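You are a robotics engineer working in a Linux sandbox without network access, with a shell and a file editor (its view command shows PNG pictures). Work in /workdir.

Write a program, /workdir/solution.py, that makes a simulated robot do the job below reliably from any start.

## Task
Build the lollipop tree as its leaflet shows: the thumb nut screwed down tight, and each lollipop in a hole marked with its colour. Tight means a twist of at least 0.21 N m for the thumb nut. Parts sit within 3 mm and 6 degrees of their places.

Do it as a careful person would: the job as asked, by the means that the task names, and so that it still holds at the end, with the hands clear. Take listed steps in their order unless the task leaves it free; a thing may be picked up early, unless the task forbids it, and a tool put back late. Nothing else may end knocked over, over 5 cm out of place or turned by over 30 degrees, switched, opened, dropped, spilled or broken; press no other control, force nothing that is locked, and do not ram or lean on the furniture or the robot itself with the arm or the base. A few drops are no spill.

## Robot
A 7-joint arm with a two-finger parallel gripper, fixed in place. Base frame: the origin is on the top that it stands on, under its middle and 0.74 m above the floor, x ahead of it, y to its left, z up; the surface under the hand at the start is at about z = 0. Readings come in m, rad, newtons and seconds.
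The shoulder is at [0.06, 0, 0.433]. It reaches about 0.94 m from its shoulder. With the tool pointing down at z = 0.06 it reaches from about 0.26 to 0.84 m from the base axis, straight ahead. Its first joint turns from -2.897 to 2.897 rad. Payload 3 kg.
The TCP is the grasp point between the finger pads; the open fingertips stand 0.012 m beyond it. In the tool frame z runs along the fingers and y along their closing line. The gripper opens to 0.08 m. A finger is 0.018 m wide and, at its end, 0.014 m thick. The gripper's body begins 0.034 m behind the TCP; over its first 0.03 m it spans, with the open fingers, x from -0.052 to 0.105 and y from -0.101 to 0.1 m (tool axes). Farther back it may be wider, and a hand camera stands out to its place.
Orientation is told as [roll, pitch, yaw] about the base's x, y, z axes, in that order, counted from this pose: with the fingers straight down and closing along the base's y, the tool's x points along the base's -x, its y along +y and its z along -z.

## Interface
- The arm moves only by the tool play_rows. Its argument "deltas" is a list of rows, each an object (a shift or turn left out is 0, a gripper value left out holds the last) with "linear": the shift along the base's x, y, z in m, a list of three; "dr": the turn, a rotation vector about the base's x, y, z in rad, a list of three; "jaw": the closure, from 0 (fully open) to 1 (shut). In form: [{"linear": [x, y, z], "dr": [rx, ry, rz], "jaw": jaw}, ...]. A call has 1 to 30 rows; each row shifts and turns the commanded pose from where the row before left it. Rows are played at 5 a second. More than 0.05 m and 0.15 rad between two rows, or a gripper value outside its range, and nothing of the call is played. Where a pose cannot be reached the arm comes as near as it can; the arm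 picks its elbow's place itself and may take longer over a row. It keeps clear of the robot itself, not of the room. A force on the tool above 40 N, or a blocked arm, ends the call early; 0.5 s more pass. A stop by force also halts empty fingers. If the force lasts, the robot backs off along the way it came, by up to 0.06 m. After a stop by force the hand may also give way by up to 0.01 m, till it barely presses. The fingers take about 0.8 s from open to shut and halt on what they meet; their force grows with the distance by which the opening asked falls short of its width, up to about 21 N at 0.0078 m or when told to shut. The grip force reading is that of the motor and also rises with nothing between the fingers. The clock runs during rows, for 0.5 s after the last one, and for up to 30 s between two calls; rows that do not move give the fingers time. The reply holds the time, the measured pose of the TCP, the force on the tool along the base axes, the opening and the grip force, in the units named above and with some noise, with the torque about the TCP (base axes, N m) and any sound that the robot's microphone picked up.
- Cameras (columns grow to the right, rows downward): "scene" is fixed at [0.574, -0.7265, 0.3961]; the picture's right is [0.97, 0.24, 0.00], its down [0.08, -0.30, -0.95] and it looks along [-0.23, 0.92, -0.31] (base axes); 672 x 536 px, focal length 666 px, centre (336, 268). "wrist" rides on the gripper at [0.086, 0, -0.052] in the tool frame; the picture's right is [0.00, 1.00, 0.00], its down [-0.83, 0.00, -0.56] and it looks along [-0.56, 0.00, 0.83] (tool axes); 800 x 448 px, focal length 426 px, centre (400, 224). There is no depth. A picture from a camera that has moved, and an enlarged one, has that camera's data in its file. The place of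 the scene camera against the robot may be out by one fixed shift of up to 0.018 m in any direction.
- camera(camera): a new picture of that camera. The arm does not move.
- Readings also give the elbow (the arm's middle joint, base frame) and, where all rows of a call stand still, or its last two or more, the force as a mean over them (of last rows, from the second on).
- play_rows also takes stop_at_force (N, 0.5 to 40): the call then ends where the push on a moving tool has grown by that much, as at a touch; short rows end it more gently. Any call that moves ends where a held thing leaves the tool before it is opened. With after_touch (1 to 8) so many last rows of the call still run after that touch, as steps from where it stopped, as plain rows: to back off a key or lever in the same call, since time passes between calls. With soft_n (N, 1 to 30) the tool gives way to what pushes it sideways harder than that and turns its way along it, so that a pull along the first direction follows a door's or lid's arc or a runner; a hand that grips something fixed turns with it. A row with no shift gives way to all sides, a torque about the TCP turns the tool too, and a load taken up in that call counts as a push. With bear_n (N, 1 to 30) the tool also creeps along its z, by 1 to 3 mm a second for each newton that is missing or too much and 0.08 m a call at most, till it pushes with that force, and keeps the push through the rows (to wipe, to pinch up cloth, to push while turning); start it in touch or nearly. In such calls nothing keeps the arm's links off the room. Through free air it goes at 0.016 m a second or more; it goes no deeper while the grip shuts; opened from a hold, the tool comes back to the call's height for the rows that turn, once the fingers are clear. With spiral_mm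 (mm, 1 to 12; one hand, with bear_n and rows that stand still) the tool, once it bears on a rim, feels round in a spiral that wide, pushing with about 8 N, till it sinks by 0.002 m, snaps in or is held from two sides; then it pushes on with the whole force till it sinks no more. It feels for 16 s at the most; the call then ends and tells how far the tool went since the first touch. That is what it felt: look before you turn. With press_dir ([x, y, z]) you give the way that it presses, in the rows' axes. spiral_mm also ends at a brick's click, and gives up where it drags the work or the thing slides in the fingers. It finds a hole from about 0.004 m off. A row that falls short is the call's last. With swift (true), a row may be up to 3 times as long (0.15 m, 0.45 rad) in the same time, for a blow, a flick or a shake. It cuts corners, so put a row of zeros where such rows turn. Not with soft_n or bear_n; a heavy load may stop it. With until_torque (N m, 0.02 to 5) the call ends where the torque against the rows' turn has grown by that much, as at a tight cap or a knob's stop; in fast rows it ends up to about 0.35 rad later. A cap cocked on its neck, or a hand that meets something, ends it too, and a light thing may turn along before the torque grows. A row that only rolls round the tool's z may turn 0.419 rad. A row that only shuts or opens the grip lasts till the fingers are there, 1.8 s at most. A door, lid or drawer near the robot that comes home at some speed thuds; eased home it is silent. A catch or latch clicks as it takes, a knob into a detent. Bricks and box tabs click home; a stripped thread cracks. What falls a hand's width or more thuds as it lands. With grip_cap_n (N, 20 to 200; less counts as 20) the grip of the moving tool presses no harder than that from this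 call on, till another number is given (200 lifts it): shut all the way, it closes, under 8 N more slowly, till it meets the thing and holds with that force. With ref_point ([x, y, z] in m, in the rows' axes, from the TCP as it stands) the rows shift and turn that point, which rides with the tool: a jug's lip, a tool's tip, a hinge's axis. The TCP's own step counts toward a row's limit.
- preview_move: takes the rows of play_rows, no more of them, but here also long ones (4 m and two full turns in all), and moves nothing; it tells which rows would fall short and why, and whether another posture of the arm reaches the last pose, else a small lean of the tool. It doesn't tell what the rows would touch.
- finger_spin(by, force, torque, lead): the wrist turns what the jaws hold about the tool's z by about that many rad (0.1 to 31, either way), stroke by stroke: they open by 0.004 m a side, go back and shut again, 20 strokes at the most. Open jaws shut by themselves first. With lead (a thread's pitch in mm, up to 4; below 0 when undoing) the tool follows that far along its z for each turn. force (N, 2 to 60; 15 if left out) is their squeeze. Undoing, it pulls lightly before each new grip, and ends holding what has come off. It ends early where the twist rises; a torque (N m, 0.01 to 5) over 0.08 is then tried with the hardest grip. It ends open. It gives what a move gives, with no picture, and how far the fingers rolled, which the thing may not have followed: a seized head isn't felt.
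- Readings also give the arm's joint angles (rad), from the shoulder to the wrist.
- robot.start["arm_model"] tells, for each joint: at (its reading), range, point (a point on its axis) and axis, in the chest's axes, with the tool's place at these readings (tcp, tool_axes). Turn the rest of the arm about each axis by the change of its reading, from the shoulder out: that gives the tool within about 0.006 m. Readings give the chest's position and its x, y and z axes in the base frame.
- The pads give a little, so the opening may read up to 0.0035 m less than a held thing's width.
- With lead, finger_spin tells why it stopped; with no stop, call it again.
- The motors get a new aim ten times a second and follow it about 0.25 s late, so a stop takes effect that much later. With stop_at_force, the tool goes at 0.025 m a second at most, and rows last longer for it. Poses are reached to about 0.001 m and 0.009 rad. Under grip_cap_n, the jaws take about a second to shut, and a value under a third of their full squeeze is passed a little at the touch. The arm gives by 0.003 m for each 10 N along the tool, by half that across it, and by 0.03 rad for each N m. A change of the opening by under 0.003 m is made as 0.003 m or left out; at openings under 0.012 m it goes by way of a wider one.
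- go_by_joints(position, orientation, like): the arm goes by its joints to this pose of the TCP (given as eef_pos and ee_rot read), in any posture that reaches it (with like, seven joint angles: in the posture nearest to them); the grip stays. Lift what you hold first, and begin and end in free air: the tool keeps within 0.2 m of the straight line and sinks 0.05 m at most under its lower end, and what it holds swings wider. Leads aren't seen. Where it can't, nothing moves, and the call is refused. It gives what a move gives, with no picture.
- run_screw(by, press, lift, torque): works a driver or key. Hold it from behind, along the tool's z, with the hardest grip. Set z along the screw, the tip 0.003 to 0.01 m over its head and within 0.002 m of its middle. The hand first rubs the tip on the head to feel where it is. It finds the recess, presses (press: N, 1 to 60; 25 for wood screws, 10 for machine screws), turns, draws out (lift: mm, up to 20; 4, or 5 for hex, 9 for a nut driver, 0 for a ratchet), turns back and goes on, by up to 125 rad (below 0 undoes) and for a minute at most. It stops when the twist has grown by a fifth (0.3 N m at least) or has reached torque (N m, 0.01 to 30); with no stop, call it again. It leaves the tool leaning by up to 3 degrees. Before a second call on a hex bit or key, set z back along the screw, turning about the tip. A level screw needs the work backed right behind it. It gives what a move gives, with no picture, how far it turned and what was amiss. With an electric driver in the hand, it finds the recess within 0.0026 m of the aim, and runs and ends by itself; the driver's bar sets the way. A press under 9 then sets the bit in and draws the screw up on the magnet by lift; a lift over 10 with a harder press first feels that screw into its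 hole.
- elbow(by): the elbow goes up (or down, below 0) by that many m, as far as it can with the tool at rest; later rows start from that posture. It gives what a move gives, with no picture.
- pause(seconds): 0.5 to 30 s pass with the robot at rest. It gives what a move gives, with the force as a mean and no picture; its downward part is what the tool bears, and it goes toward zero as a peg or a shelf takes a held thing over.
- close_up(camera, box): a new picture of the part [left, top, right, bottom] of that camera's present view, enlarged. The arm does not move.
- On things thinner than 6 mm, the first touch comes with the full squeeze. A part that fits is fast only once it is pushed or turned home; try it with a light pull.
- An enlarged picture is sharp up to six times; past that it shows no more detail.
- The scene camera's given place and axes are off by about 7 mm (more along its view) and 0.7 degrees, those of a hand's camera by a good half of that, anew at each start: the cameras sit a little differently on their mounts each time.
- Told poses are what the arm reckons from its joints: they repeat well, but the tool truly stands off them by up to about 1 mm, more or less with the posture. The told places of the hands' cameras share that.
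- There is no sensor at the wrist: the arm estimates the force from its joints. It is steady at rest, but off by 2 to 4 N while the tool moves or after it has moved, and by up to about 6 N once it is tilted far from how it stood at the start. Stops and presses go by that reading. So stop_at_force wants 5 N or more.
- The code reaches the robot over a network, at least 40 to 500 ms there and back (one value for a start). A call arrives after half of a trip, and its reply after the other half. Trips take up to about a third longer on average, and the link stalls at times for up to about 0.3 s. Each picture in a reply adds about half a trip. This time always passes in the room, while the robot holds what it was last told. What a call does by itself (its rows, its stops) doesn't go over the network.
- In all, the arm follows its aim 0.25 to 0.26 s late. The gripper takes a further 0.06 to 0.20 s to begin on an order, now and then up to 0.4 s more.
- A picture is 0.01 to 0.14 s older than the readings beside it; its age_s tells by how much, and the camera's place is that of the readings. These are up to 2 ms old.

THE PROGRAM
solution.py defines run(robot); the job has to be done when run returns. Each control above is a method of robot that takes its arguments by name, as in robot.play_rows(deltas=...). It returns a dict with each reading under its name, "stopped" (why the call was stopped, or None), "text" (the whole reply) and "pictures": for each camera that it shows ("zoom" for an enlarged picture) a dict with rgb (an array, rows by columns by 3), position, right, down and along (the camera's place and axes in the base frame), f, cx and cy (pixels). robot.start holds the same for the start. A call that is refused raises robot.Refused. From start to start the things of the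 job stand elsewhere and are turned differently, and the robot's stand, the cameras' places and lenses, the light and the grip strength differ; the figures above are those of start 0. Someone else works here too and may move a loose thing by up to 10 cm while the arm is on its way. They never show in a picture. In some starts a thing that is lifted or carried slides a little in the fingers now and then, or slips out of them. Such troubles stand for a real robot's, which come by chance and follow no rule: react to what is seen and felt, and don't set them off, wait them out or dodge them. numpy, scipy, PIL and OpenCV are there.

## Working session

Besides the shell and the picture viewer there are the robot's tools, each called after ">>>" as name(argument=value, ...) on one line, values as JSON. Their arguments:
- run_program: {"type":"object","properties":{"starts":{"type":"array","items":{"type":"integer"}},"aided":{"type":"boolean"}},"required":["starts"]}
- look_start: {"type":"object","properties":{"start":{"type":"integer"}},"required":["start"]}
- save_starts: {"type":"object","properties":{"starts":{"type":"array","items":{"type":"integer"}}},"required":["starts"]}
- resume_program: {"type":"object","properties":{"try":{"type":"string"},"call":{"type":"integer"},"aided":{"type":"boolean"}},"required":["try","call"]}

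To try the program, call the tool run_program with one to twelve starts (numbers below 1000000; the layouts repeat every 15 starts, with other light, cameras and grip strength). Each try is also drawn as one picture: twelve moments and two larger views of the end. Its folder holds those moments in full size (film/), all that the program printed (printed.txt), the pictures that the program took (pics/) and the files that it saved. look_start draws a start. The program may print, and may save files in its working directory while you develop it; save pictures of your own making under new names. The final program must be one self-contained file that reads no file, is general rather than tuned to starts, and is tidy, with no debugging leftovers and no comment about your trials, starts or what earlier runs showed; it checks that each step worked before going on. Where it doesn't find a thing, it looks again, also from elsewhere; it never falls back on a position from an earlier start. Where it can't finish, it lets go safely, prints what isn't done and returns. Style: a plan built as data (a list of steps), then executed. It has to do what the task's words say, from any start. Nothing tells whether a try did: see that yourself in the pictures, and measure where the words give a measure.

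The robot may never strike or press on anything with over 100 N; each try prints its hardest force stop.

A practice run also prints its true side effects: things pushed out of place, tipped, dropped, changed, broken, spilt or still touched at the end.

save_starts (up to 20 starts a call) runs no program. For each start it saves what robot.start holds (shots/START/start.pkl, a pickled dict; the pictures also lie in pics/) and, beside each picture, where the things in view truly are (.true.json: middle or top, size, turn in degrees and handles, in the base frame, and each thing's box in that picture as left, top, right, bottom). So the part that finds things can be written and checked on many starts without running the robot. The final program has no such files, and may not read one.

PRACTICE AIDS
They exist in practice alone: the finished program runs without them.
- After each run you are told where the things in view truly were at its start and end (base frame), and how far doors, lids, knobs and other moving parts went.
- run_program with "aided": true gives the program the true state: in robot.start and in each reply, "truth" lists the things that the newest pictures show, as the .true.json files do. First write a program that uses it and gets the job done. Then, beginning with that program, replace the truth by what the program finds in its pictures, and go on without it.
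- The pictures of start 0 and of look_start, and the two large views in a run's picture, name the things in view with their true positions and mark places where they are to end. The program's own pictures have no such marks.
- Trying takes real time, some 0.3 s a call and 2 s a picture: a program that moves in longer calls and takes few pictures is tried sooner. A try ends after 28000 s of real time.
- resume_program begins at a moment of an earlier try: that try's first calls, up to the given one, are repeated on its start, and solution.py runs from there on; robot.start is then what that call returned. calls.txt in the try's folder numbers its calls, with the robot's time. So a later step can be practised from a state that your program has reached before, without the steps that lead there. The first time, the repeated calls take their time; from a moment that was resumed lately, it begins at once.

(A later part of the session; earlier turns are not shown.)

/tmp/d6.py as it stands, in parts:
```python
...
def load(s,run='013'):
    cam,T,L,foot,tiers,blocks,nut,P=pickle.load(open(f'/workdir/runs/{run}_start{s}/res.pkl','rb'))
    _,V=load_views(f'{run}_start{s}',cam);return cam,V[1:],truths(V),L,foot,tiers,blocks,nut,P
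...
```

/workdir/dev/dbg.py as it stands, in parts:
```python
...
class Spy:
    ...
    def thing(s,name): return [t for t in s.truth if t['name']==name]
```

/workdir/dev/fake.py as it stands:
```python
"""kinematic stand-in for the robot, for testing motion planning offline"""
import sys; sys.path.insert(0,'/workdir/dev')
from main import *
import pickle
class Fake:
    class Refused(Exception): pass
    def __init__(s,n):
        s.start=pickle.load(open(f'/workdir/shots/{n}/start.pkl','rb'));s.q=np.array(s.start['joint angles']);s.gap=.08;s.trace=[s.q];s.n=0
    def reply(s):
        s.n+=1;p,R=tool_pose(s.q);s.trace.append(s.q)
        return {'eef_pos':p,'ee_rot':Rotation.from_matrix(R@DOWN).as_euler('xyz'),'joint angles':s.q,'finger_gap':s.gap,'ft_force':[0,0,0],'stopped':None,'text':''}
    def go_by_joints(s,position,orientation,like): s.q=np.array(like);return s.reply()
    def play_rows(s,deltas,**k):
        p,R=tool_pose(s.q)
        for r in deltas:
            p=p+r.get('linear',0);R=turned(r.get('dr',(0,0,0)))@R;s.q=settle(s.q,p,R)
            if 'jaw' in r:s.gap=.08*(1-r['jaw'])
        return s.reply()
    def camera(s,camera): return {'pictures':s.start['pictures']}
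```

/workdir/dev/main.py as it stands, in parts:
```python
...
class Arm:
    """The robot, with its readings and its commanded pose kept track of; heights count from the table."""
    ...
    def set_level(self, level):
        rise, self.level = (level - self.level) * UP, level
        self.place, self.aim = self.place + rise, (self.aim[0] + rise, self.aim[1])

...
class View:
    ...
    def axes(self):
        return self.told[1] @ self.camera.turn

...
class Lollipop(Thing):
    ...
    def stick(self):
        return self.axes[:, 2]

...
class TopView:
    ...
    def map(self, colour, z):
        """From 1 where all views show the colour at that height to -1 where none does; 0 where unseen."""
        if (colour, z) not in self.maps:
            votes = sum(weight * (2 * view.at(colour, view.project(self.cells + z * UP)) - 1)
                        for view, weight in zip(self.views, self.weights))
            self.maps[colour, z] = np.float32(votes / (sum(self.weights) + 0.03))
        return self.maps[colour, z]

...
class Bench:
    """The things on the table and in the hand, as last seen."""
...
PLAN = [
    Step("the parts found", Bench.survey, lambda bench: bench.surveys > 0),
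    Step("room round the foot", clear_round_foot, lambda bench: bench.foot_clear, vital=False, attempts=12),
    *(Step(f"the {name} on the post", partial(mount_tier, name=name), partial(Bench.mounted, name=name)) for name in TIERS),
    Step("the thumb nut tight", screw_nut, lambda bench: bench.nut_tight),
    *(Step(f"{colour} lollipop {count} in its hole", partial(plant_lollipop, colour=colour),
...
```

```bash
cd /workdir && cat src/j_steps.py dev/sim.py dev/dbg.py
```

```text
# ---------------------------------------------------------------- the steps

TIGHT_TWIST = 0.3
TIP_SEARCH = ((0, 0), (0, 0), (0.0025, 0), (-0.0025, 0), (0, 0.0025), (0, -0.0025))


def crowding(bench):
    """The lollipops so near the foot that the tree would keep the hand from them."""
    foot, loose = bench.find("foot"), bench.loose(*LOLLIPOP_COLOURS)
    room, holds = bench.room(*loose, *(t for t in bench.things if isinstance(t, (Tier, Nut)))) + grown_tree(bench), planting_holds(bench.camera)
    return [lollipop for lollipop in loose if norm((lollipop.place - foot.place)[:2]) < 0.22
            and not first(picks(bench, room, lollipop, holds, 0.003))]


def clear_round_foot(bench):
    with suppress(NoWay):
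        lollipops = [] if bench.mounted("large tier") else crowding(bench)
        if lollipops:
            return free_lollipop(bench, lollipops)
    bench.foot_clear = True


def measure_post(bench):
    """Looks down on the post for its exact place and the heading of its flats."""
    foot = bench.find("foot")
    distance, azimuth, tilt, roll = grid([0.15, 0.19, 0.25], spins(45), rad([0, 6, 12]), spins(20))
    distance, azimuth, tilt, roll = (a[(tilt > 0) | (azimuth == 0)] for a in (distance, azimuth, tilt, roll))
    view = bench.look_at(foot.place + POST_SHOULDER * UP, distance, azimuth, tilt, roll, 8 * distance + 8 * tilt)
    seen = bench.look_again(foot, view, reaches=WIDE)
    post = find_post(bench.zoom(view, seen.world(circle(0.016, POST_SHOULDER))), seen)
    foot.place, foot.axes = post.place, post.axes


def pick_for_post(bench, thing, target, holds, turns, dislike=None):
    """Takes a tier or the nut so that it can go on the post; where a lollipop is in the way, shifts that first."""
    def pick_in(thing, room):
        return first(pick for pick in picks(bench, room, thing, fit_for(room, target, holds, spins(15)), dislike=dislike)
                     if first(fittings(bench, room, [target], holds.only(pick.held), turns)))

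    while not (pick := pick_in(thing, bench.room(thing))):
        need(shift_neighbour(bench, [thing], pick_in) or None, f"take the {thing.title}")
    take(bench, pick)


def measure_held_tier(bench):
    view = bench.picture()
    tier = fit(bench.held.moved(*view.hand), [view], ANYHOW, WIDE, (0.002, 0.04))
    if not confirmed(tier, [view]):
        raise Trouble(f"the {tier.name} is askew in the fingers")
    bench.held = fit(tier.taken_as(WholeTier), [view], ANYHOW, FINE, (0.001, 0.02)).taken_as(Tier).seen_from(*view.hand)


def feel_for_post(bench):
    bench.arm.play([{}] * 5, bear_n=10, spiral_mm=4, press_dir=[0, 0, -1])


def mount_tier(bench, name):
    if name == "large tier" and not bench.on_post(bench.find(name)):
        measure_post(bench)
    tier, foot = bench.find(name), bench.find("foot")
    seat = Tier(name, at_height(foot.place, tier.kind.seat), foot.axes)
    pick_for_post(bench, tier, seat, tier_holds(tier.kind), spins(90),
                  lambda places, axes, _: 0.6 * np.abs(wrap(bearing(axes[..., 2]) - tier.yaw, np.pi / 2)))
    measure_held_tier(bench)
    visit = need(first(fittings(bench, bench.room(), [seat], bench.holds.only(bench.held), spins(90))), f"mount the {name}")
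    carry(bench, visit)
    measure_held_tier(bench)
    place, axes = tool_poses(seat.place, seat.axes, bench.held.place, bench.held.axes)
    come_in(bench, visit.loaded, place, axes, short=STUD_TOP + 0.006 - seat.place[2])
    for attempt in range(4):
        above = press_down(bench, place, 0.004, 10)
        if above < 0.003:
            break
        if attempt % 2:
            feel_for_post(bench)
    if abs(above) > 0.004:
        raise Trouble(f"the {name} did not slide down to its seat")
    let_go(bench, visit, seat)
    bench.follow_tree(seat, bench.picture())


def stroke_room(bench, place):
    """How much a hand over the post is disliked for what its strokes would pass, and for a wrist with no turn left."""
    turns = rz(spins(10)) @ DOWN
    gaps = hand_clearance(bench.room(*bench.named("nut"), *bench.named("foot")) + STAND, np.tile(place, (36, 1)), turns, 0.048)

    def dislike(places, axes, _):
        swept = wrap(bearing(axes[:, None, :, 0]) - bearing(turns[..., 0]) - 1.4)
        return np.where(np.abs(swept) < 1.6, 3 * np.maximum(0, 1 - gaps / 0.012) ** 2, 0).max(1)
    return dislike


def screw_nut(bench):
    arm, nut = bench.arm, bench.find("nut")
    seat = Nut("nut", at_height(bench.find("foot").place, NUT_SEAT), np.eye(3))
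    strokes = stroke_room(bench, seat.place + 0.016 * UP)
    if bench.on_post(nut):
        visit = need(first(picks(bench, bench.room(nut), nut, nut_holds(), dislike=strokes)), "reach the nut")
        approach(bench, visit)
        bench.things.remove(nut)
    else:
        pick_for_post(bench, nut, seat, nut_holds(), spins(10))
        visit = need(first(fittings(bench, bench.room(), [seat], bench.holds.only(bench.held), spins(10), strokes)), "fit the nut")
        carry(bench, visit)
        axis = bench.follow_tree(bench.find("small tier"), bench.picture()).place
        place, axes = tool_poses(at_height(axis, NUT_SEAT), seat.axes, bench.held.place, bench.held.axes)
        come_in(bench, visit.loaded, place, axes, short=STUD_TOP + 0.006 - NUT_SEAT)
        if press_down(bench, place, 0.002, 6) > 0.011:
            feel_for_post(bench)
        if not 0.002 < arm.place[2] - place[2] < 0.012:
            raise Trouble("the nut did not settle on the stud")
    bench.held, start = None, arm.place[2]
    bench.things.append(seat)
    for _ in range(6):
        reply = arm.call("finger_spin", by=31, force=15, torque=TIGHT_TWIST, lead=THREAD_PITCH_MM)
        if reply["stopped"]:
            break
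    arm.aim = arm.place, arm.axes
    bench.way_out = arm.place + np.array([0 * UP, 0.06 * UP])
    withdraw(bench)
    view = bench.picture()
    for name in TIERS:
        bench.follow_tree(bench.find(name), view)
    height = bench.look_again(seat, view, (2,), WIDE).place[2]
    if "torque" not in (reply["stopped"] or "") or abs(height - NUT_SEAT) > 0.003:
        raise Trouble("the nut did not come tight in its seat")
    bench.nut_tight = True


def measure_over_table(bench):
    """Measures the held lollipop against the bare table."""
    bench.travel(need(first(layings(bench, bench.held, bench.holds)), "a free part of the table").loaded.q)
    check_hold(bench)
    bench.held = find_held_lollipop(bench.picture(), bench.held)


def hover_over_hole(bench, colour):
    """Holds the lollipop's tip just over a free hole, and returns the visit and a picture from there."""
    for look in range(3):
        visit = need(first(fittings(bench, bench.room(), standing_in(bench, colour), bench.holds.only(bench.held), spins(7.5),
                                    lambda places, axes, hole: 2.0 * hole)), f"plant the {bench.held.title}")
        carry(bench, visit)
        come_in(bench, visit.loaded, visit.place, visit.axes, short=HOLE_DEPTH + 0.008)
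        view = bench.picture()
        if look == 2 or norm(find_held_lollipop(view, bench.held).tip - bench.held.tip) < 0.002:
            return visit, view
        withdraw(bench)
        measure_over_table(bench)


def put_tip_in(bench, hole, eye):
    """Lowers the stick into the hole; where its tip lands beside the hole, tries again round that spot."""
    arm, ahead = bench.arm, bearing(hole - eye)
    for offset in TIP_SEARCH:
        aim = hole + rz(ahead) @ (*offset, 0.004)
        for _ in range(3):
            miss = aim - bench.held.moved(arm.place, arm.axes).tip
            if norm(miss) < 0.0008:
                break
            arm.move(arm.aim[0] + miss, step=0.004)
        above = press_down(bench, arm.place - (HOLE_DEPTH + 0.004) * UP, 0.002, 6)
        if above < HOLE_DEPTH / 2:
            return
        tip = bench.held.moved(arm.place, arm.axes).tip
        sight = unit(tip - arm.place - arm.axes @ bench.camera.seat)
        bench.held = bench.held.shifted(np.clip((hole[2] - tip[2]) / sight[2], -0.005, 0.005) * sight @ arm.axes)
        arm.move(arm.aim[0] + 0.004 * UP)
    raise Trouble(f"the {bench.held.title} did not find its hole")


def plant_lollipop(bench, colour):
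    if not bench.loose(colour):
        raise Trouble(f"no {colour} lollipop was found")
    pick = pick_for_planting(bench, colour)
    if pick is None:
        return free_lollipop(bench, bench.loose(colour))
    take(bench, pick)
    bench.setbacks.append(pick)
    found = find_held_lollipop(bench.picture(), bench.held)
    if norm(found.tip - bench.held.tip) < 0.005:
        bench.held = found
    else:
        measure_over_table(bench)
    visit, view = hover_over_hole(bench, colour)
    tier, k = min(bench.holes(colour), key=lambda hole: norm(hole[0].holes()[hole[1]][1] - visit.thing.tip))
    put_tip_in(bench, bench.follow_tree(tier, view).holes()[k][1], view.eye)
    lollipop = Lollipop(colour, tier.holes()[k][1] + (STICK_REACH - HOLE_DEPTH) * UP, DOWN)
    let_go(bench, visit, lollipop)
    bench.look_again(lollipop.taken_as(WrappedHead), bench.picture(), FREE, WIDE)
    bench.setbacks.remove(pick)


# ---------------------------------------------------------------- the plan

@dataclass(frozen=True)
class Step:
    goal: str
    act: Callable
    done: Callable
    vital: bool = True  # whether the later steps depend on it
    attempts: int = 6


PLAN = [
    Step("the parts found", Bench.survey, lambda bench: bench.surveys > 0),
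    Step("room round the foot", clear_round_foot, lambda bench: bench.foot_clear, vital=False, attempts=12),
    *(Step(f"the {name} on the post", partial(mount_tier, name=name), partial(Bench.mounted, name=name)) for name in TIERS),
    Step("the thumb nut tight", screw_nut, lambda bench: bench.nut_tight),
    *(Step(f"{colour} lollipop {count} in its hole", partial(plant_lollipop, colour=colour),
           lambda bench, colour=colour, count=count: sum(map(bool, bench.planted(colour))) >= count, vital=False, attempts=10)
      for colour in LOLLIPOP_COLOURS for count in (1, 2, 3, 4)),
]


def carry_out(bench, step):
    """Works at a step until it is done or its attempts are used up; tells whether it is done."""
    for _ in range(step.attempts):
        if step.done(bench):
            break
        try:
            step.act(bench)
        except Trouble as trouble:
            print(f"{step.goal}: {trouble}; looking again")
            with suppress(Trouble):
                recover(bench)
    return step.done(bench)


def run(robot):
    bench = Bench(robot)
    for _ in range(2):
        for step in PLAN:
            if not carry_out(bench, step) and step.vital:
                break
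        with suppress(Trouble):
            recover(bench)
        undone = [step.goal for step in PLAN if not step.done(bench)]
        if not undone:
            print("The tree is built.")
            return
    print("Not done:", "; ".join(undone))
"""runs the real steps against a kinematic fake with perfect perception"""
import sys; sys.path.insert(0,'/workdir/dev')
import main as M
from main import *
import pickle,time
from fake import Fake
np.set_printoptions(precision=2,suppress=True,linewidth=220)
def desc(v):
    h=v.held;return '%s %s c%.1f gap%d a%d f%d off%s legs%d/%d'%(v.thing.name,v.thing.place,v.cost,v.gap*1e3,np.degrees(np.arctan2(h.axes[0,2],h.axes[2,2])),np.degrees(np.arcsin(h.axes[1,2])),(h.place*1e3).round().astype(int),len(v.empty.shifts)-1,len(v.loaded.shifts)-1)
class V:
    def __init__(s,b): s.hand=b.arm.place,b.arm.axes;s.eye=b.arm.place+b.arm.axes@b.camera.seat
def simulate(s,verbose,prep=None):
    R=Fake(s);b=Bench(R);b.camera,b.leaflet,b.things=pickle.load(open(f'/workdir/dev/bench{s}.pkl','rb'));b.surveys=1
    for t in b.things:
        if isinstance(t,Lollipop): t.axes=t.pointing(t.stick).axes
    if prep: prep(b)
    log=[];st=dict(w=0,shift=0,surv=0)
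    def survey(self): st['surv']+=1
    Bench.survey=survey;Bench.picture=lambda self:V(self);Bench.look_again=lambda self,t,*a,**k:t
    M.find_held_lollipop=lambda v,h:h;M.measure_held_tier=lambda b:None;M.measure_post=lambda b:None
    g=Arm.grip
    def grip(self,gap): self.gap=R.gap=gap or st['w']
    Arm.grip=grip
    def press(b,place,*a):
        z=place[2]+(0.008 if b.held.name=='nut' else 0);b.arm.move(at_height(b.arm.aim[0],z));return z-place[2]
    M.press_down=press
    def spin(**k): r=R.reply();r['stopped']='torque';return r
    R.finger_spin=spin
    def wrapf(n):
        f=ORIG[n]
        def w(b,v,*a):
            st['w']=v.holds.width;st['shift']+=n=='shift'
            if verbose>1 or (verbose and (n=='shift' or v.cost>4)): print('  ',s,n,desc(v),flush=True)
            return f(b,v,*a)
        setattr(M,n,w)
    for n in ORIG: wrapf(n)
    t0=time.time();ok=True
    for step in PLAN:
        if not carry_out(b,replace(step,attempts=step.attempts)): print(s,'FAILED',step.goal);ok=False;break
    print(s,'ok' if ok else 'BAD','shifts',st['shift'],'surveys',st['surv'],'calls',R.n,'%.0fs'%(time.time()-t0),flush=True)
    return b
ORIG={n:getattr(M,n) for n in ('take','shift','carry')}
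if __name__=='__main__':
    for s in map(int,sys.argv[2:]): simulate(s,int(sys.argv[1]))
import time,pickle,numpy as np
class Spy:
    """logs every call"""
    def __init__(s,robot,verbose=True):
        s.robot=robot;s.start=robot.start;s.Refused=robot.Refused;s.log=[('start',{},robot.start)];s.truth=robot.start.get('truth');s.verbose=verbose;s.n=0
    def __getattr__(s,n):
        def f(**k):
            s.n+=1
            try: r=getattr(s.robot,n)(**k)
            except s.Refused as e:
                print('   #',s.n,n,'REFUSED',e);s.log.append((n,k,str(e)));raise
            s.log.append((n,k,r))
            if r.get('truth'): s.truth=r['truth']
            if s.verbose and 'eef_pos' in r:
                o={a:b for a,b in k.items() if a not in('deltas','like','position','orientation')}
                if 'deltas' in k:o['rows']=len(k['deltas'])
                print('   #',s.n,n,o,' | '.join(l for l in r['text'].split('\n') if not l.startswith(('chest','elbow','joints allow'))))
            return r
        return f
    def save(s): pickle.dump(s.log,open('log.pkl','wb'))
    def thing(s,name): return [t for t in s.truth if t['name']==name]
```

```bash
cd /workdir && cat /tmp/g1.py /tmp/g2.py dev/fake.py dev/off.py dev/pr.sh; ls runs; export OMP_NUM_THREADS=1 OPENBLAS_NUM_THREADS=1; dev/build.sh; (python dev/sim.py 1 0 1 2 3 5 6 7 9 10 11 12 13 14 > /tmp/simA.txt 2>&1 &)
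```

```text
import sys; sys.path.insert(0,'/workdir/dev')
from off import *
from fake import Fake
np.set_printoptions(precision=2,suppress=True,linewidth=220)
def mk(s):
    b=Bench(Fake(s));b.camera,b.leaflet,b.things=pickle.load(open(f'/workdir/dev/bench{s}.pkl','rb'));b.surveys=1
    for t in b.things:
        if isinstance(t,Lollipop): t.axes=t.pointing(t.stick).axes
    return b
def desc(v):
    if v is None: return 'NONE'
    h=v.held;return 'c%.1f gap%d a%d f%d off%s legs%d/%d'%(v.cost,v.gap*1e3,np.degrees(np.arctan2(h.axes[0,2],h.axes[2,2])),np.degrees(np.arcsin(h.axes[1,2])),(h.place*1e3).round().astype(int),len(v.empty.shifts)-1,len(v.loaded.shifts)-1)
if __name__=='__main__':
 print([ (len(h.costs),np.isfinite(h.costs).sum()) for h in (PLANTING_HOLDS,*SHIFTING_HOLDS)])
 for s in map(int,sys.argv[1:]):
    b=mk(s);foot=b.find('foot');t0=time.time()
    for n,k in TIERS.items():
        t=b.find(n);H=tier_holds(k);room=b.room(t);seat=Tier(n,at_height(foot.place,k.seat),foot.axes);put=None
        for v in visits(b,room,[t],H,spins(15)):
            put=first(visits(b,room,[seat],H.only(v.held),spins(90),rise=STUD_TOP+.03-k.seat))
            if put:break
        else: v=None
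        print(s,n,desc(v),'|',desc(put),'%.1fs'%(time.time()-t0));t0=time.time()
        t.place,t.axes=seat.place,seat.axes
    t=b.find('nut');v=first(visits(b,b.room(t),[t],nut_holds(),spins(15)));t.place=at_height(foot.place,NUT_SEAT)
    print(s,'nut',desc(v),'|',desc(first(visits(b,b.room(t),[t],nut_holds(),spins(15),rise=.04))))
    for c in ('green','red','yellow'):
      for i in range(8):
        if not b.loose(c):break
        t0=time.time();v=pick_for_planting(b,c);t1=time.time()
        if v is None:
            for l in b.loose(c):
                v=pick_for_shifting(b,l,b.room(l),.0015)
                if v:break
            print(s,c,'  SHIFT',l.place,l.stick,desc(v),'%.1f %.1fs'%(t1-t0,time.time()-t1),flush=True)
            if v is None:
                for l in b.loose(c): b.things.remove(l)
                break
            b.things.remove(l);p=first(layings(b,v.held,v.holds));b.things.append(p.thing);continue
        b.things.remove(v.thing);T=standing_in(b,c)
        p=first(visits(b,b.room(),T,v.holds.only(v.held),spins(7.5),lambda p,a,t:2*t,rise=.045))
        if p is None or v.cost>5: print(s,c,desc(v),'|',desc(p),p and T.index(p.thing),'%.1f %.1fs'%(t1-t0,time.time()-t1),flush=True)
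        b.things.append((p and p.thing) or T[0])
import sys; sys.path.insert(0,'/tmp')
from g1 import *
def plot(b,marks=()):
    im=np.full((520,620,3),235,np.uint8);P=lambda p:(int(310-p[1]*450),int(440-p[0]*450))
    r=b.room()+STAND
    for m,h,a in r.boxes:
        if h.max()<.5: cv2.polylines(im,[cv2.convexHull(np.int32([P(p) for p in box_edges((m,h,a),1.)]))],True,(90,90,90))
    for x,y,rr,lo,hi in r.drums: cv2.circle(im,P((x,y)),int(rr*450),(120,120,120))
    for t in b.things:
        if isinstance(t,Lollipop):
            c=dict(red=(0,0,255),green=(0,160,0),yellow=(0,190,230))[t.name];cv2.circle(im,P(t.place),6,c,-1);cv2.line(im,P(t.place),P(t.tip),c,2)
    for m in marks: cv2.circle(im,P(m),11,(255,0,255),1)
    return im
if __name__=='__main__':
    b=mk(8);l=min(b.loose('green'),key=lambda l:norm(l.place-(.54,-.11,0)))
    sheet([plot(b,[l.place,(.39,.38),(.51,.14)]),plot(mk(0),[(.7,.13),(.63,-.11),(.47,.17)])],2)
    pl=resting_places(b,l);print(pl[1],[t.place for t in pl[0][::12]])
    for H in (PLANTING_HOLDS,*SHIFTING_HOLDS):
        for v in islice(lollipop_picks(b,b.room(l),l,H),3): print(desc(v),desc(first(layings(b,v.held,v.holds,pl))))
"""kinematic stand-in for the robot, for testing motion planning offline"""
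import sys; sys.path.insert(0,'/workdir/dev')
from main import *
import pickle
class Fake:
    class Refused(Exception): pass
    def __init__(s,n):
        s.start=pickle.load(open(f'/workdir/shots/{n}/start.pkl','rb'));s.q=np.array(s.start['joint angles']);s.gap=.08;s.trace=[s.q];s.n=0
    def reply(s):
        s.n+=1;p,R=tool_pose(s.q);s.trace.append(s.q)
        return {'eef_pos':p,'ee_rot':Rotation.from_matrix(R@DOWN).as_euler('xyz'),'joint angles':s.q,'finger_gap':s.gap,'ft_force':[0,0,0],'stopped':None,'text':''}
    def go_by_joints(s,position,orientation,like): s.q=np.array(like);return s.reply()
    def play_rows(s,deltas,**k):
        p,R=tool_pose(s.q)
        for r in deltas:
            p=p+r.get('linear',0);R=turned(r.get('dr',(0,0,0)))@R;s.q=settle(s.q,p,R)
            if 'jaw' in r:s.gap=.08*(1-r['jaw'])
        return s.reply()
    def camera(s,camera): return {'pictures':s.start['pictures']}
import sys; sys.path.insert(0,'/workdir/dev')
from main import *
import pickle,glob,time
np.set_printoptions(precision=4,suppress=True,linewidth=200)
def load_views(run,cam=None):
    L=pickle.load(open(glob.glob(f'/workdir/runs/{run}')[0]+'/log.pkl','rb'));V=[];P=[]
    for i,e in enumerate(L):
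        n,k,r=e[:3]
        if not isinstance(r,dict):continue
        if 'eef_pos' in r: st=r
        elif len(e)>3: st=e[3]
        for c,p in (r.get('pictures') or {}).items():
            if c=='wrist' or (c=='zoom' and k.get('camera')=='wrist'):
                hand=np.array(st['eef_pos']),Rotation.from_euler('xyz',st['ee_rot']).as_matrix()@DOWN
                cam=cam or Camera(p,*hand)
                v=View(cam,p,hand,st['finger_gap']);v.kind=c;v.truth=r.get('truth');v.n=i;v.q=np.array(st['joint angles']);V.append(v);P.append(p)
    cam.balance_on(V[1:6])
    return cam,V
def draw(v,pts,col=(255,0,255),im=None,r=1):
    im=v.rgb[:,:,::-1].copy() if im is None else im
    for p in v.project(np.reshape(pts,(-1,3))):
        if abs(p).max()<5000: cv2.circle(im,(int(p[0]*16-8),int(p[1]*16-8)),r*16,col,-1,cv2.LINE_AA,4)
    return im
def sheet(ims,cols,out='/workdir/dev/t.png',scale=1):
    ims=[cv2.resize(i,None,fx=scale,fy=scale,interpolation=cv2.INTER_AREA) for i in ims]
    ims+= [ims[0]*0]*(-len(ims)%cols)
    cv2.imwrite(out,np.vstack([np.hstack(ims[i:i+cols]) for i in range(0,len(ims),cols)]))
def survey(s): return load_views(f'01[12]_start{s}')
def truths(V):
    T={}
    for v in V:
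        for t in v.truth or []: T[(t['name'],tuple(t['centre']))]=t
    return list(T.values())
#!/bin/bash
sed -e 's/| joint angles: [^|]*//' -e 's/| grip_force/|gf/' -e 's/| stops so far.*//' -e "s/'size': \[[^]]*\], //" -e 's/| ee_rot: [^|]*//' -e 's/; the commanded pose now.*//' -e 's/ft_force/F/' -e 's/mean force: [^|]*|//' /workdir/runs/$1*/printed.txt | cut -c1-${2:-260}
002_start1
003_start0
004_start0
005_start8
006_start8
007_start8
008_start8
009_start8
010_start0
010_start1
010_start2
010_start3
010_start4
010_start5
010_start6
010_start7
011_start0
011_start1
011_start2
011_start3
011_start4
011_start5
011_start6
011_start7
012_start10
012_start11
012_start12
012_start13
012_start14
012_start8
012_start9
013_start0
013_start14
013_start9
```

View /workdir/start0/pics/000_scene.png

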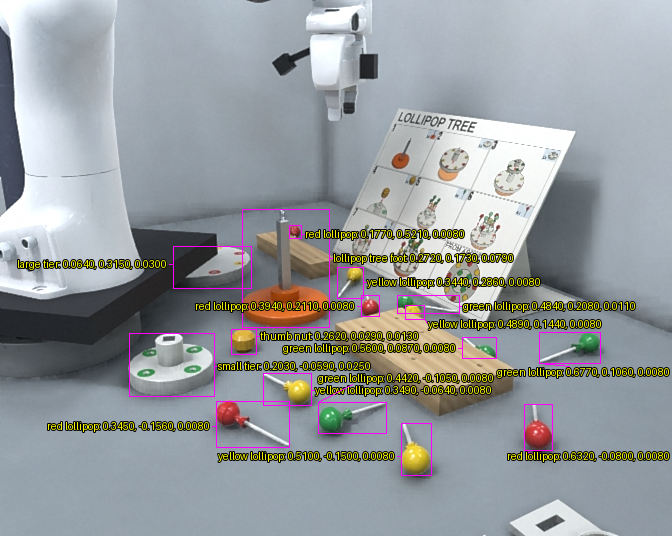

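```bash
cd /workdir && df -h . | tail -1; cat > dev/trace.py <<'E'
"""development wrapper: logs calls, prints steps, compares with the truth when aided"""
import sys,time,pickle,traceback,copy; sys.path.insert(0,'/workdir/dev')
import main as M
from main import *
np.set_printoptions(precision=4,suppress=True,linewidth=220)
def desc(v):
    h=v.held;return '%s %s c%.1f gap%d a%d f%d off%s legs%d/%d'%(v.thing.name,v.thing.place,v.cost,v.gap*1e3,np.degrees(np.arctan2(h.axes[0,2],h.axes[2,2])),np.degrees(np.arcsin(h.axes[1,2])),(h.place*1e3).round().astype(int),len(v.empty.shifts)-1,len(v.loaded.shifts)-1)
class Spy:
    def __init__(s,robot,limit):
        s.robot=robot;s.start=robot.start;s.Refused=robot.Refused;s.log=[('start',{},robot.start)];s.n=0;s.limit=limit;s.states=[]
    def __getattr__(s,n):
        def f(**k):
            s.n+=1
            if s.n>s.limit: raise KeyboardInterrupt('call limit')
            try: r=getattr(s.robot,n)(**k)
            except s.Refused as e:
                print('   #',s.n,n,'REFUSED',e);s.log.append((n,k,str(e)));raise
            s.log.append((n,k,r))
            if 'eef_pos' in r:
                o={a:b for a,b in k.items() if a not in('deltas','like','position','orientation')}
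                if 'deltas' in k:o['rows']=len(k['deltas']);o.update({'jaw':round(d['jaw'],2) for d in k['deltas'] if 'jaw' in d})
                extra=[l for l in r['text'].split('\n') if not l.startswith(('chest','elbow','joint','clock','eef_pos','ee_rot','ft_force','moment','finger_gap','grip_force','stops so far','mean force'))]
                print('   #',s.n,n,o,'t%.0f'%r['clock'],np.array(r['eef_pos']),'F',np.round(r['ft_force'],1),'g',r['finger_gap'],' | '.join(extra))
            else: print('   #',s.n,n)
            return r
        return f
def show(x):
    if isinstance(x,Visit): return desc(x)
    if isinstance(x,Lollipop): return '%s %s>%s'%(x.name,x.place,x.stick.round(3))
    if isinstance(x,Thing): return '%s %s yaw%.1f tilt%.1f'%(x.name,x.place,np.degrees(x.yaw),np.degrees(np.arccos(min(1,x.axes[2,2]))))
    if isinstance(x,(str,float,np.floating,bool)): return str(x if not isinstance(x,(float,np.floating)) else round(float(x),4))
    if isinstance(x,np.ndarray) and x.size<8: return str(x)
    return ''
def hook(owner,name,spy,state=False):
    f=getattr(owner,name)
    def w(*a,**k):
        if state and spy.bench is not None:
            b=spy.bench;spy.states.append((spy.n,name,pickle.dumps({key:val for key,val in vars(b).items() if key!='arm'}|{'aim':b.arm.aim,'level':b.arm.level})))
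        print('>',name,'@%d'%spy.n,*filter(None,map(show,(*a,*k.values()))));t0=time.process_time()
        r=f(*a,**k);dt=time.process_time()-t0
        if show(r) or dt>3: print('<',name,show(r),'%.1fs'%dt)
        if name=='survey':
            for t in a[0].things: print('     ',show(t))
        return r
    setattr(owner,name,w)
NAMES='approach take carry press_down let_go put_down shift shift_neighbour free_lollipop measure_post find_post measure_held_tier feel_for_post measure_over_table put_tip_in find_held_lollipop pick_for_planting check_tree'.split()
def run(robot,limit=1500,resume=None):
    spy=Spy(robot,limit);spy.bench=None
    for n in NAMES:
        if hasattr(M,n): hook(M,n,spy)
    for n in ('survey','look_again','follow_tree'): hook(Bench,n,spy)
    hook(M,'recover',spy,True)
    def stepper(step):
        def act(b):
            spy.states.append((spy.n,step.goal,pickle.dumps({key:val for key,val in vars(b).items() if key!='arm'}|{'aim':b.arm.aim,'level':b.arm.level})))
            print('=====',step.goal,'@%d'%spy.n);return (Bench.survey if step.act.__class__.__name__=='function' and step.act.__name__=='survey' else step.act)(b)
        return replace(step,act=act)
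    M.PLAN[:]=[stepper(s) for s in M.PLAN]
    init=Bench.__init__
    def init2(b,r):
        spy.bench=b
        if resume is None: return init(b,r)
        import glob
        st=[x for x in pickle.load(open(glob.glob('/workdir/runs/'+resume[0])[0]+'/states.pkl','rb')) if x[0]==resume[1]][-1]
        d=pickle.loads(st[2]);b.arm=Arm(r);b.arm.set_level(d.pop('level'));b.arm.aim=d.pop('aim');vars(b).update(d);spy.n=resume[1]
    Bench.__init__=init2
    try: M.run(spy)
    except BaseException: traceback.print_exc(file=sys.stdout)
    finally:
        pickle.dump(spy.log,open('log.pkl','wb'));pickle.dump(spy.states,open('states.pkl','wb'))
E
cat > solution.py <<'E'
import sys; sys.path.insert(0,'/workdir/dev')
import trace_ as T
def run(robot): T.run(robot,limit=500)
E
mv dev/trace.py dev/trace_.py; python -c "import solution"
```

```text
/dev/vda        252G  2.3G   79G   3% /
```

>>> run_program(starts=[8], aided=true)

```text
start 8: the program ran to its end; ended at 1024 s after 500 calls; force stops 0; side effects: lol yellow is still touched; picture: runs/014_start8/film.png
truly, at the start (base frame, m): lollipop tree foot middle [0.408, -0.03, 0.079], turned -49.0 degrees; large tier middle [0.257, 0.131, 0.03], turned -58.0 degrees; small tier middle [0.483, -0.198, 0.025], turned 135.0 degrees; red lollipop middle [0.525, 0.054, 0.008], turned 112.0 degrees; yellow lollipop middle [0.151, 0.36, 0.008], turned 96.0 degrees; red lollipop middle [0.332, -0.173, 0.008], turned -117.0 degrees; yellow lollipop middle [0.523, 0.107, 0.008], turned -7.0 degrees; red lollipop middle [0.394, 0.412, 0.008], turned 154.0 degrees; yellow lollipop middle [0.829, -0.08, 0.008], turned 1.0 degrees; red lollipop middle [0.208, 0.307, 0.008], turned 75.0 degrees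; yellow lollipop middle [0.693, -0.003, 0.008], turned 35.0 degrees; green lollipop middle [0.615, 0.048, 0.008], turned 92.0 degrees; green lollipop middle [0.763, -0.244, 0.009], turned -127.0 degrees; green lollipop middle [0.557, -0.141, 0.009], turned -62.0 degrees; green lollipop middle [0.478, 0.184, 0.009], turned 40.0 degrees; thumb nut middle [0.548, -0.367, 0.013], turned 77.0 degrees
truly, at the end (base frame, m): lollipop tree foot middle [0.408, -0.031, 0.079], turned -49.0 degrees; large tier middle [0.408, -0.031, 0.065], turned -49.0 degrees; small tier middle [0.408, -0.031, 0.12], turned 131.0 degrees; red lollipop middle [0.349, -0.084, 0.085], turned -121.0 degrees; yellow lollipop middle [0.405, -0.108, 0.085], turned -40.0 degrees; yellow lollipop middle [0.416, 0.044, 0.085], turned -128.0 degrees; red lollipop middle [0.459, -0.089, 0.085], turned -52.0 degrees; yellow lollipop middle [0.334, -0.026, 0.085], turned -107.0 degrees; red lollipop middle [0.466, 0.017, 0.085], turned 67.0 degrees; yellow lollipop middle [0.602, -0.001, 0.106], turned -150.0 degrees; green lollipop middle [0.406, -0.071, 0.145], turned -82.0 degrees; green lollipop middle [0.412, 0.009, 0.145], turned 60.0 degrees; green lollipop middle [0.448, -0.034, 0.145], turned -1.0 degrees; green lollipop middle [0.369, -0.029, 0.145], turned 38.0 degrees; thumb nut middle [0.408, -0.031, 0.158], turned -102.0 degrees; wide lollipop block middle [0.633, -0.102, 0.014], turned -45.0 degrees
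5  0.6  0.7] g 0.0322 
< approach yellow [ 0.6969 -0.0375  0.0129]>[-0.115  0.984 -0.133] 0.2s
   # 497 play_rows {'rows': 1, 'jaw': 1.0} t1019 [ 0.698  -0.0373  0.02  ] F [-1.5  0.6  0.7] g 0.026 
   # 498 play_rows {'rows': 5} t1021 [ 0.6977 -0.037   0.1001] F [-1.4  0.7 -1.2] g 0.026 
   # 499 camera
> find_held_lollipop @499 yellow [-0.0031  0.      0.0053]>[ 0.741 -0.403  0.537]
< find_held_lollipop yellow [-0.003   0.0005  0.0055]>[ 0.754 -0.404  0.518] 0.2s
> carry @499 yellow [ 0.4856 -0.0376  0.12  ] c0.4 gap42 a55 f-23 off[-3  0  5] legs1/2
   # 500 go_by_joints {} t1024 [ 0.6344 -0.0119  0.1196] F [ 1.1  1.3 -0.5] g 0.026 
Traceback (most recent call last):
  File "/workdir/dev/trace_.py", line 67, in run
    try: M.run(spy)
         ~~~~~^^^^^
  File "/workdir/dev/main.py", line 2188, in run
    if not carry_out(bench, step) and step.vital:
           ~~~~~~~~~^^^^^^^^^^^^^
  File "/workdir/dev/main.py", line 2176, in carry_out
    step.act(bench)
    ~~~~~~~~^^^^^^^
  File "/workdir/dev/trace_.py", line 56, in act
    print('=====',step.goal,'@%d'%spy.n);return (Bench.survey if step.act.__class__.__name__=='function' and step.act.__name__=='survey' else step.act)(b)
                                                ~~~~~~~~~~~~~~~~~~~~~~~~~~~~~~~~~~~~~~~~~~~~~~~~~~~~~~~~~~~~~~~~~~~~~~~~~~~~~~~~~~~~~~~~~~~~~~~~~~~~~~~^^^
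  File "/workdir/dev/main.py", line 2139, in plant_lollipop
    visit, view = hover_over_hole(bench, colour)
                  ~~~~~~~~~~~~~~~^^^^^^^^^^^^^^^
  File "/workdir/dev/main.py", line 2097, in hover_over_hole
    carry(bench, visit)
    ~~~~~^^^^^^^^^^^^^^
  File "/workdir/dev/trace_.py", line 40, in w
    r=f(*a,**k);dt=time.process_time()-t0
  File "/workdir/dev/main.py", line 1869, in carry
    bench.travel(visit.loaded.q)
    ~~~~~~~~~~~~^^^^^^^^^^^^^^^^
  File "/workdir/dev/main.py", line 1431, in travel
    arm.go(q)
    ~~~~~~^^^
  File "/workdir/dev/main.py", line 584, in go
    self.go(q)
    ~~~~~~~^^^
  File "/workdir/dev/main.py", line 570, in go
    reply = self.call("go_by_joints", position=floats(place), like=floats(goal),
  File "/workdir/dev/main.py", line 535, in call
    reply = getattr(self.robot, control)(**arguments)
  File "/workdir/dev/trace_.py", line 14, in f
    if s.n>s.limit: raise KeyboardInterrupt('call limit')
                    ^^^^^^^^^^^^^^^^^^^^^^^^^^^^^^^^^^^^^
KeyboardInterrupt: call limit
```

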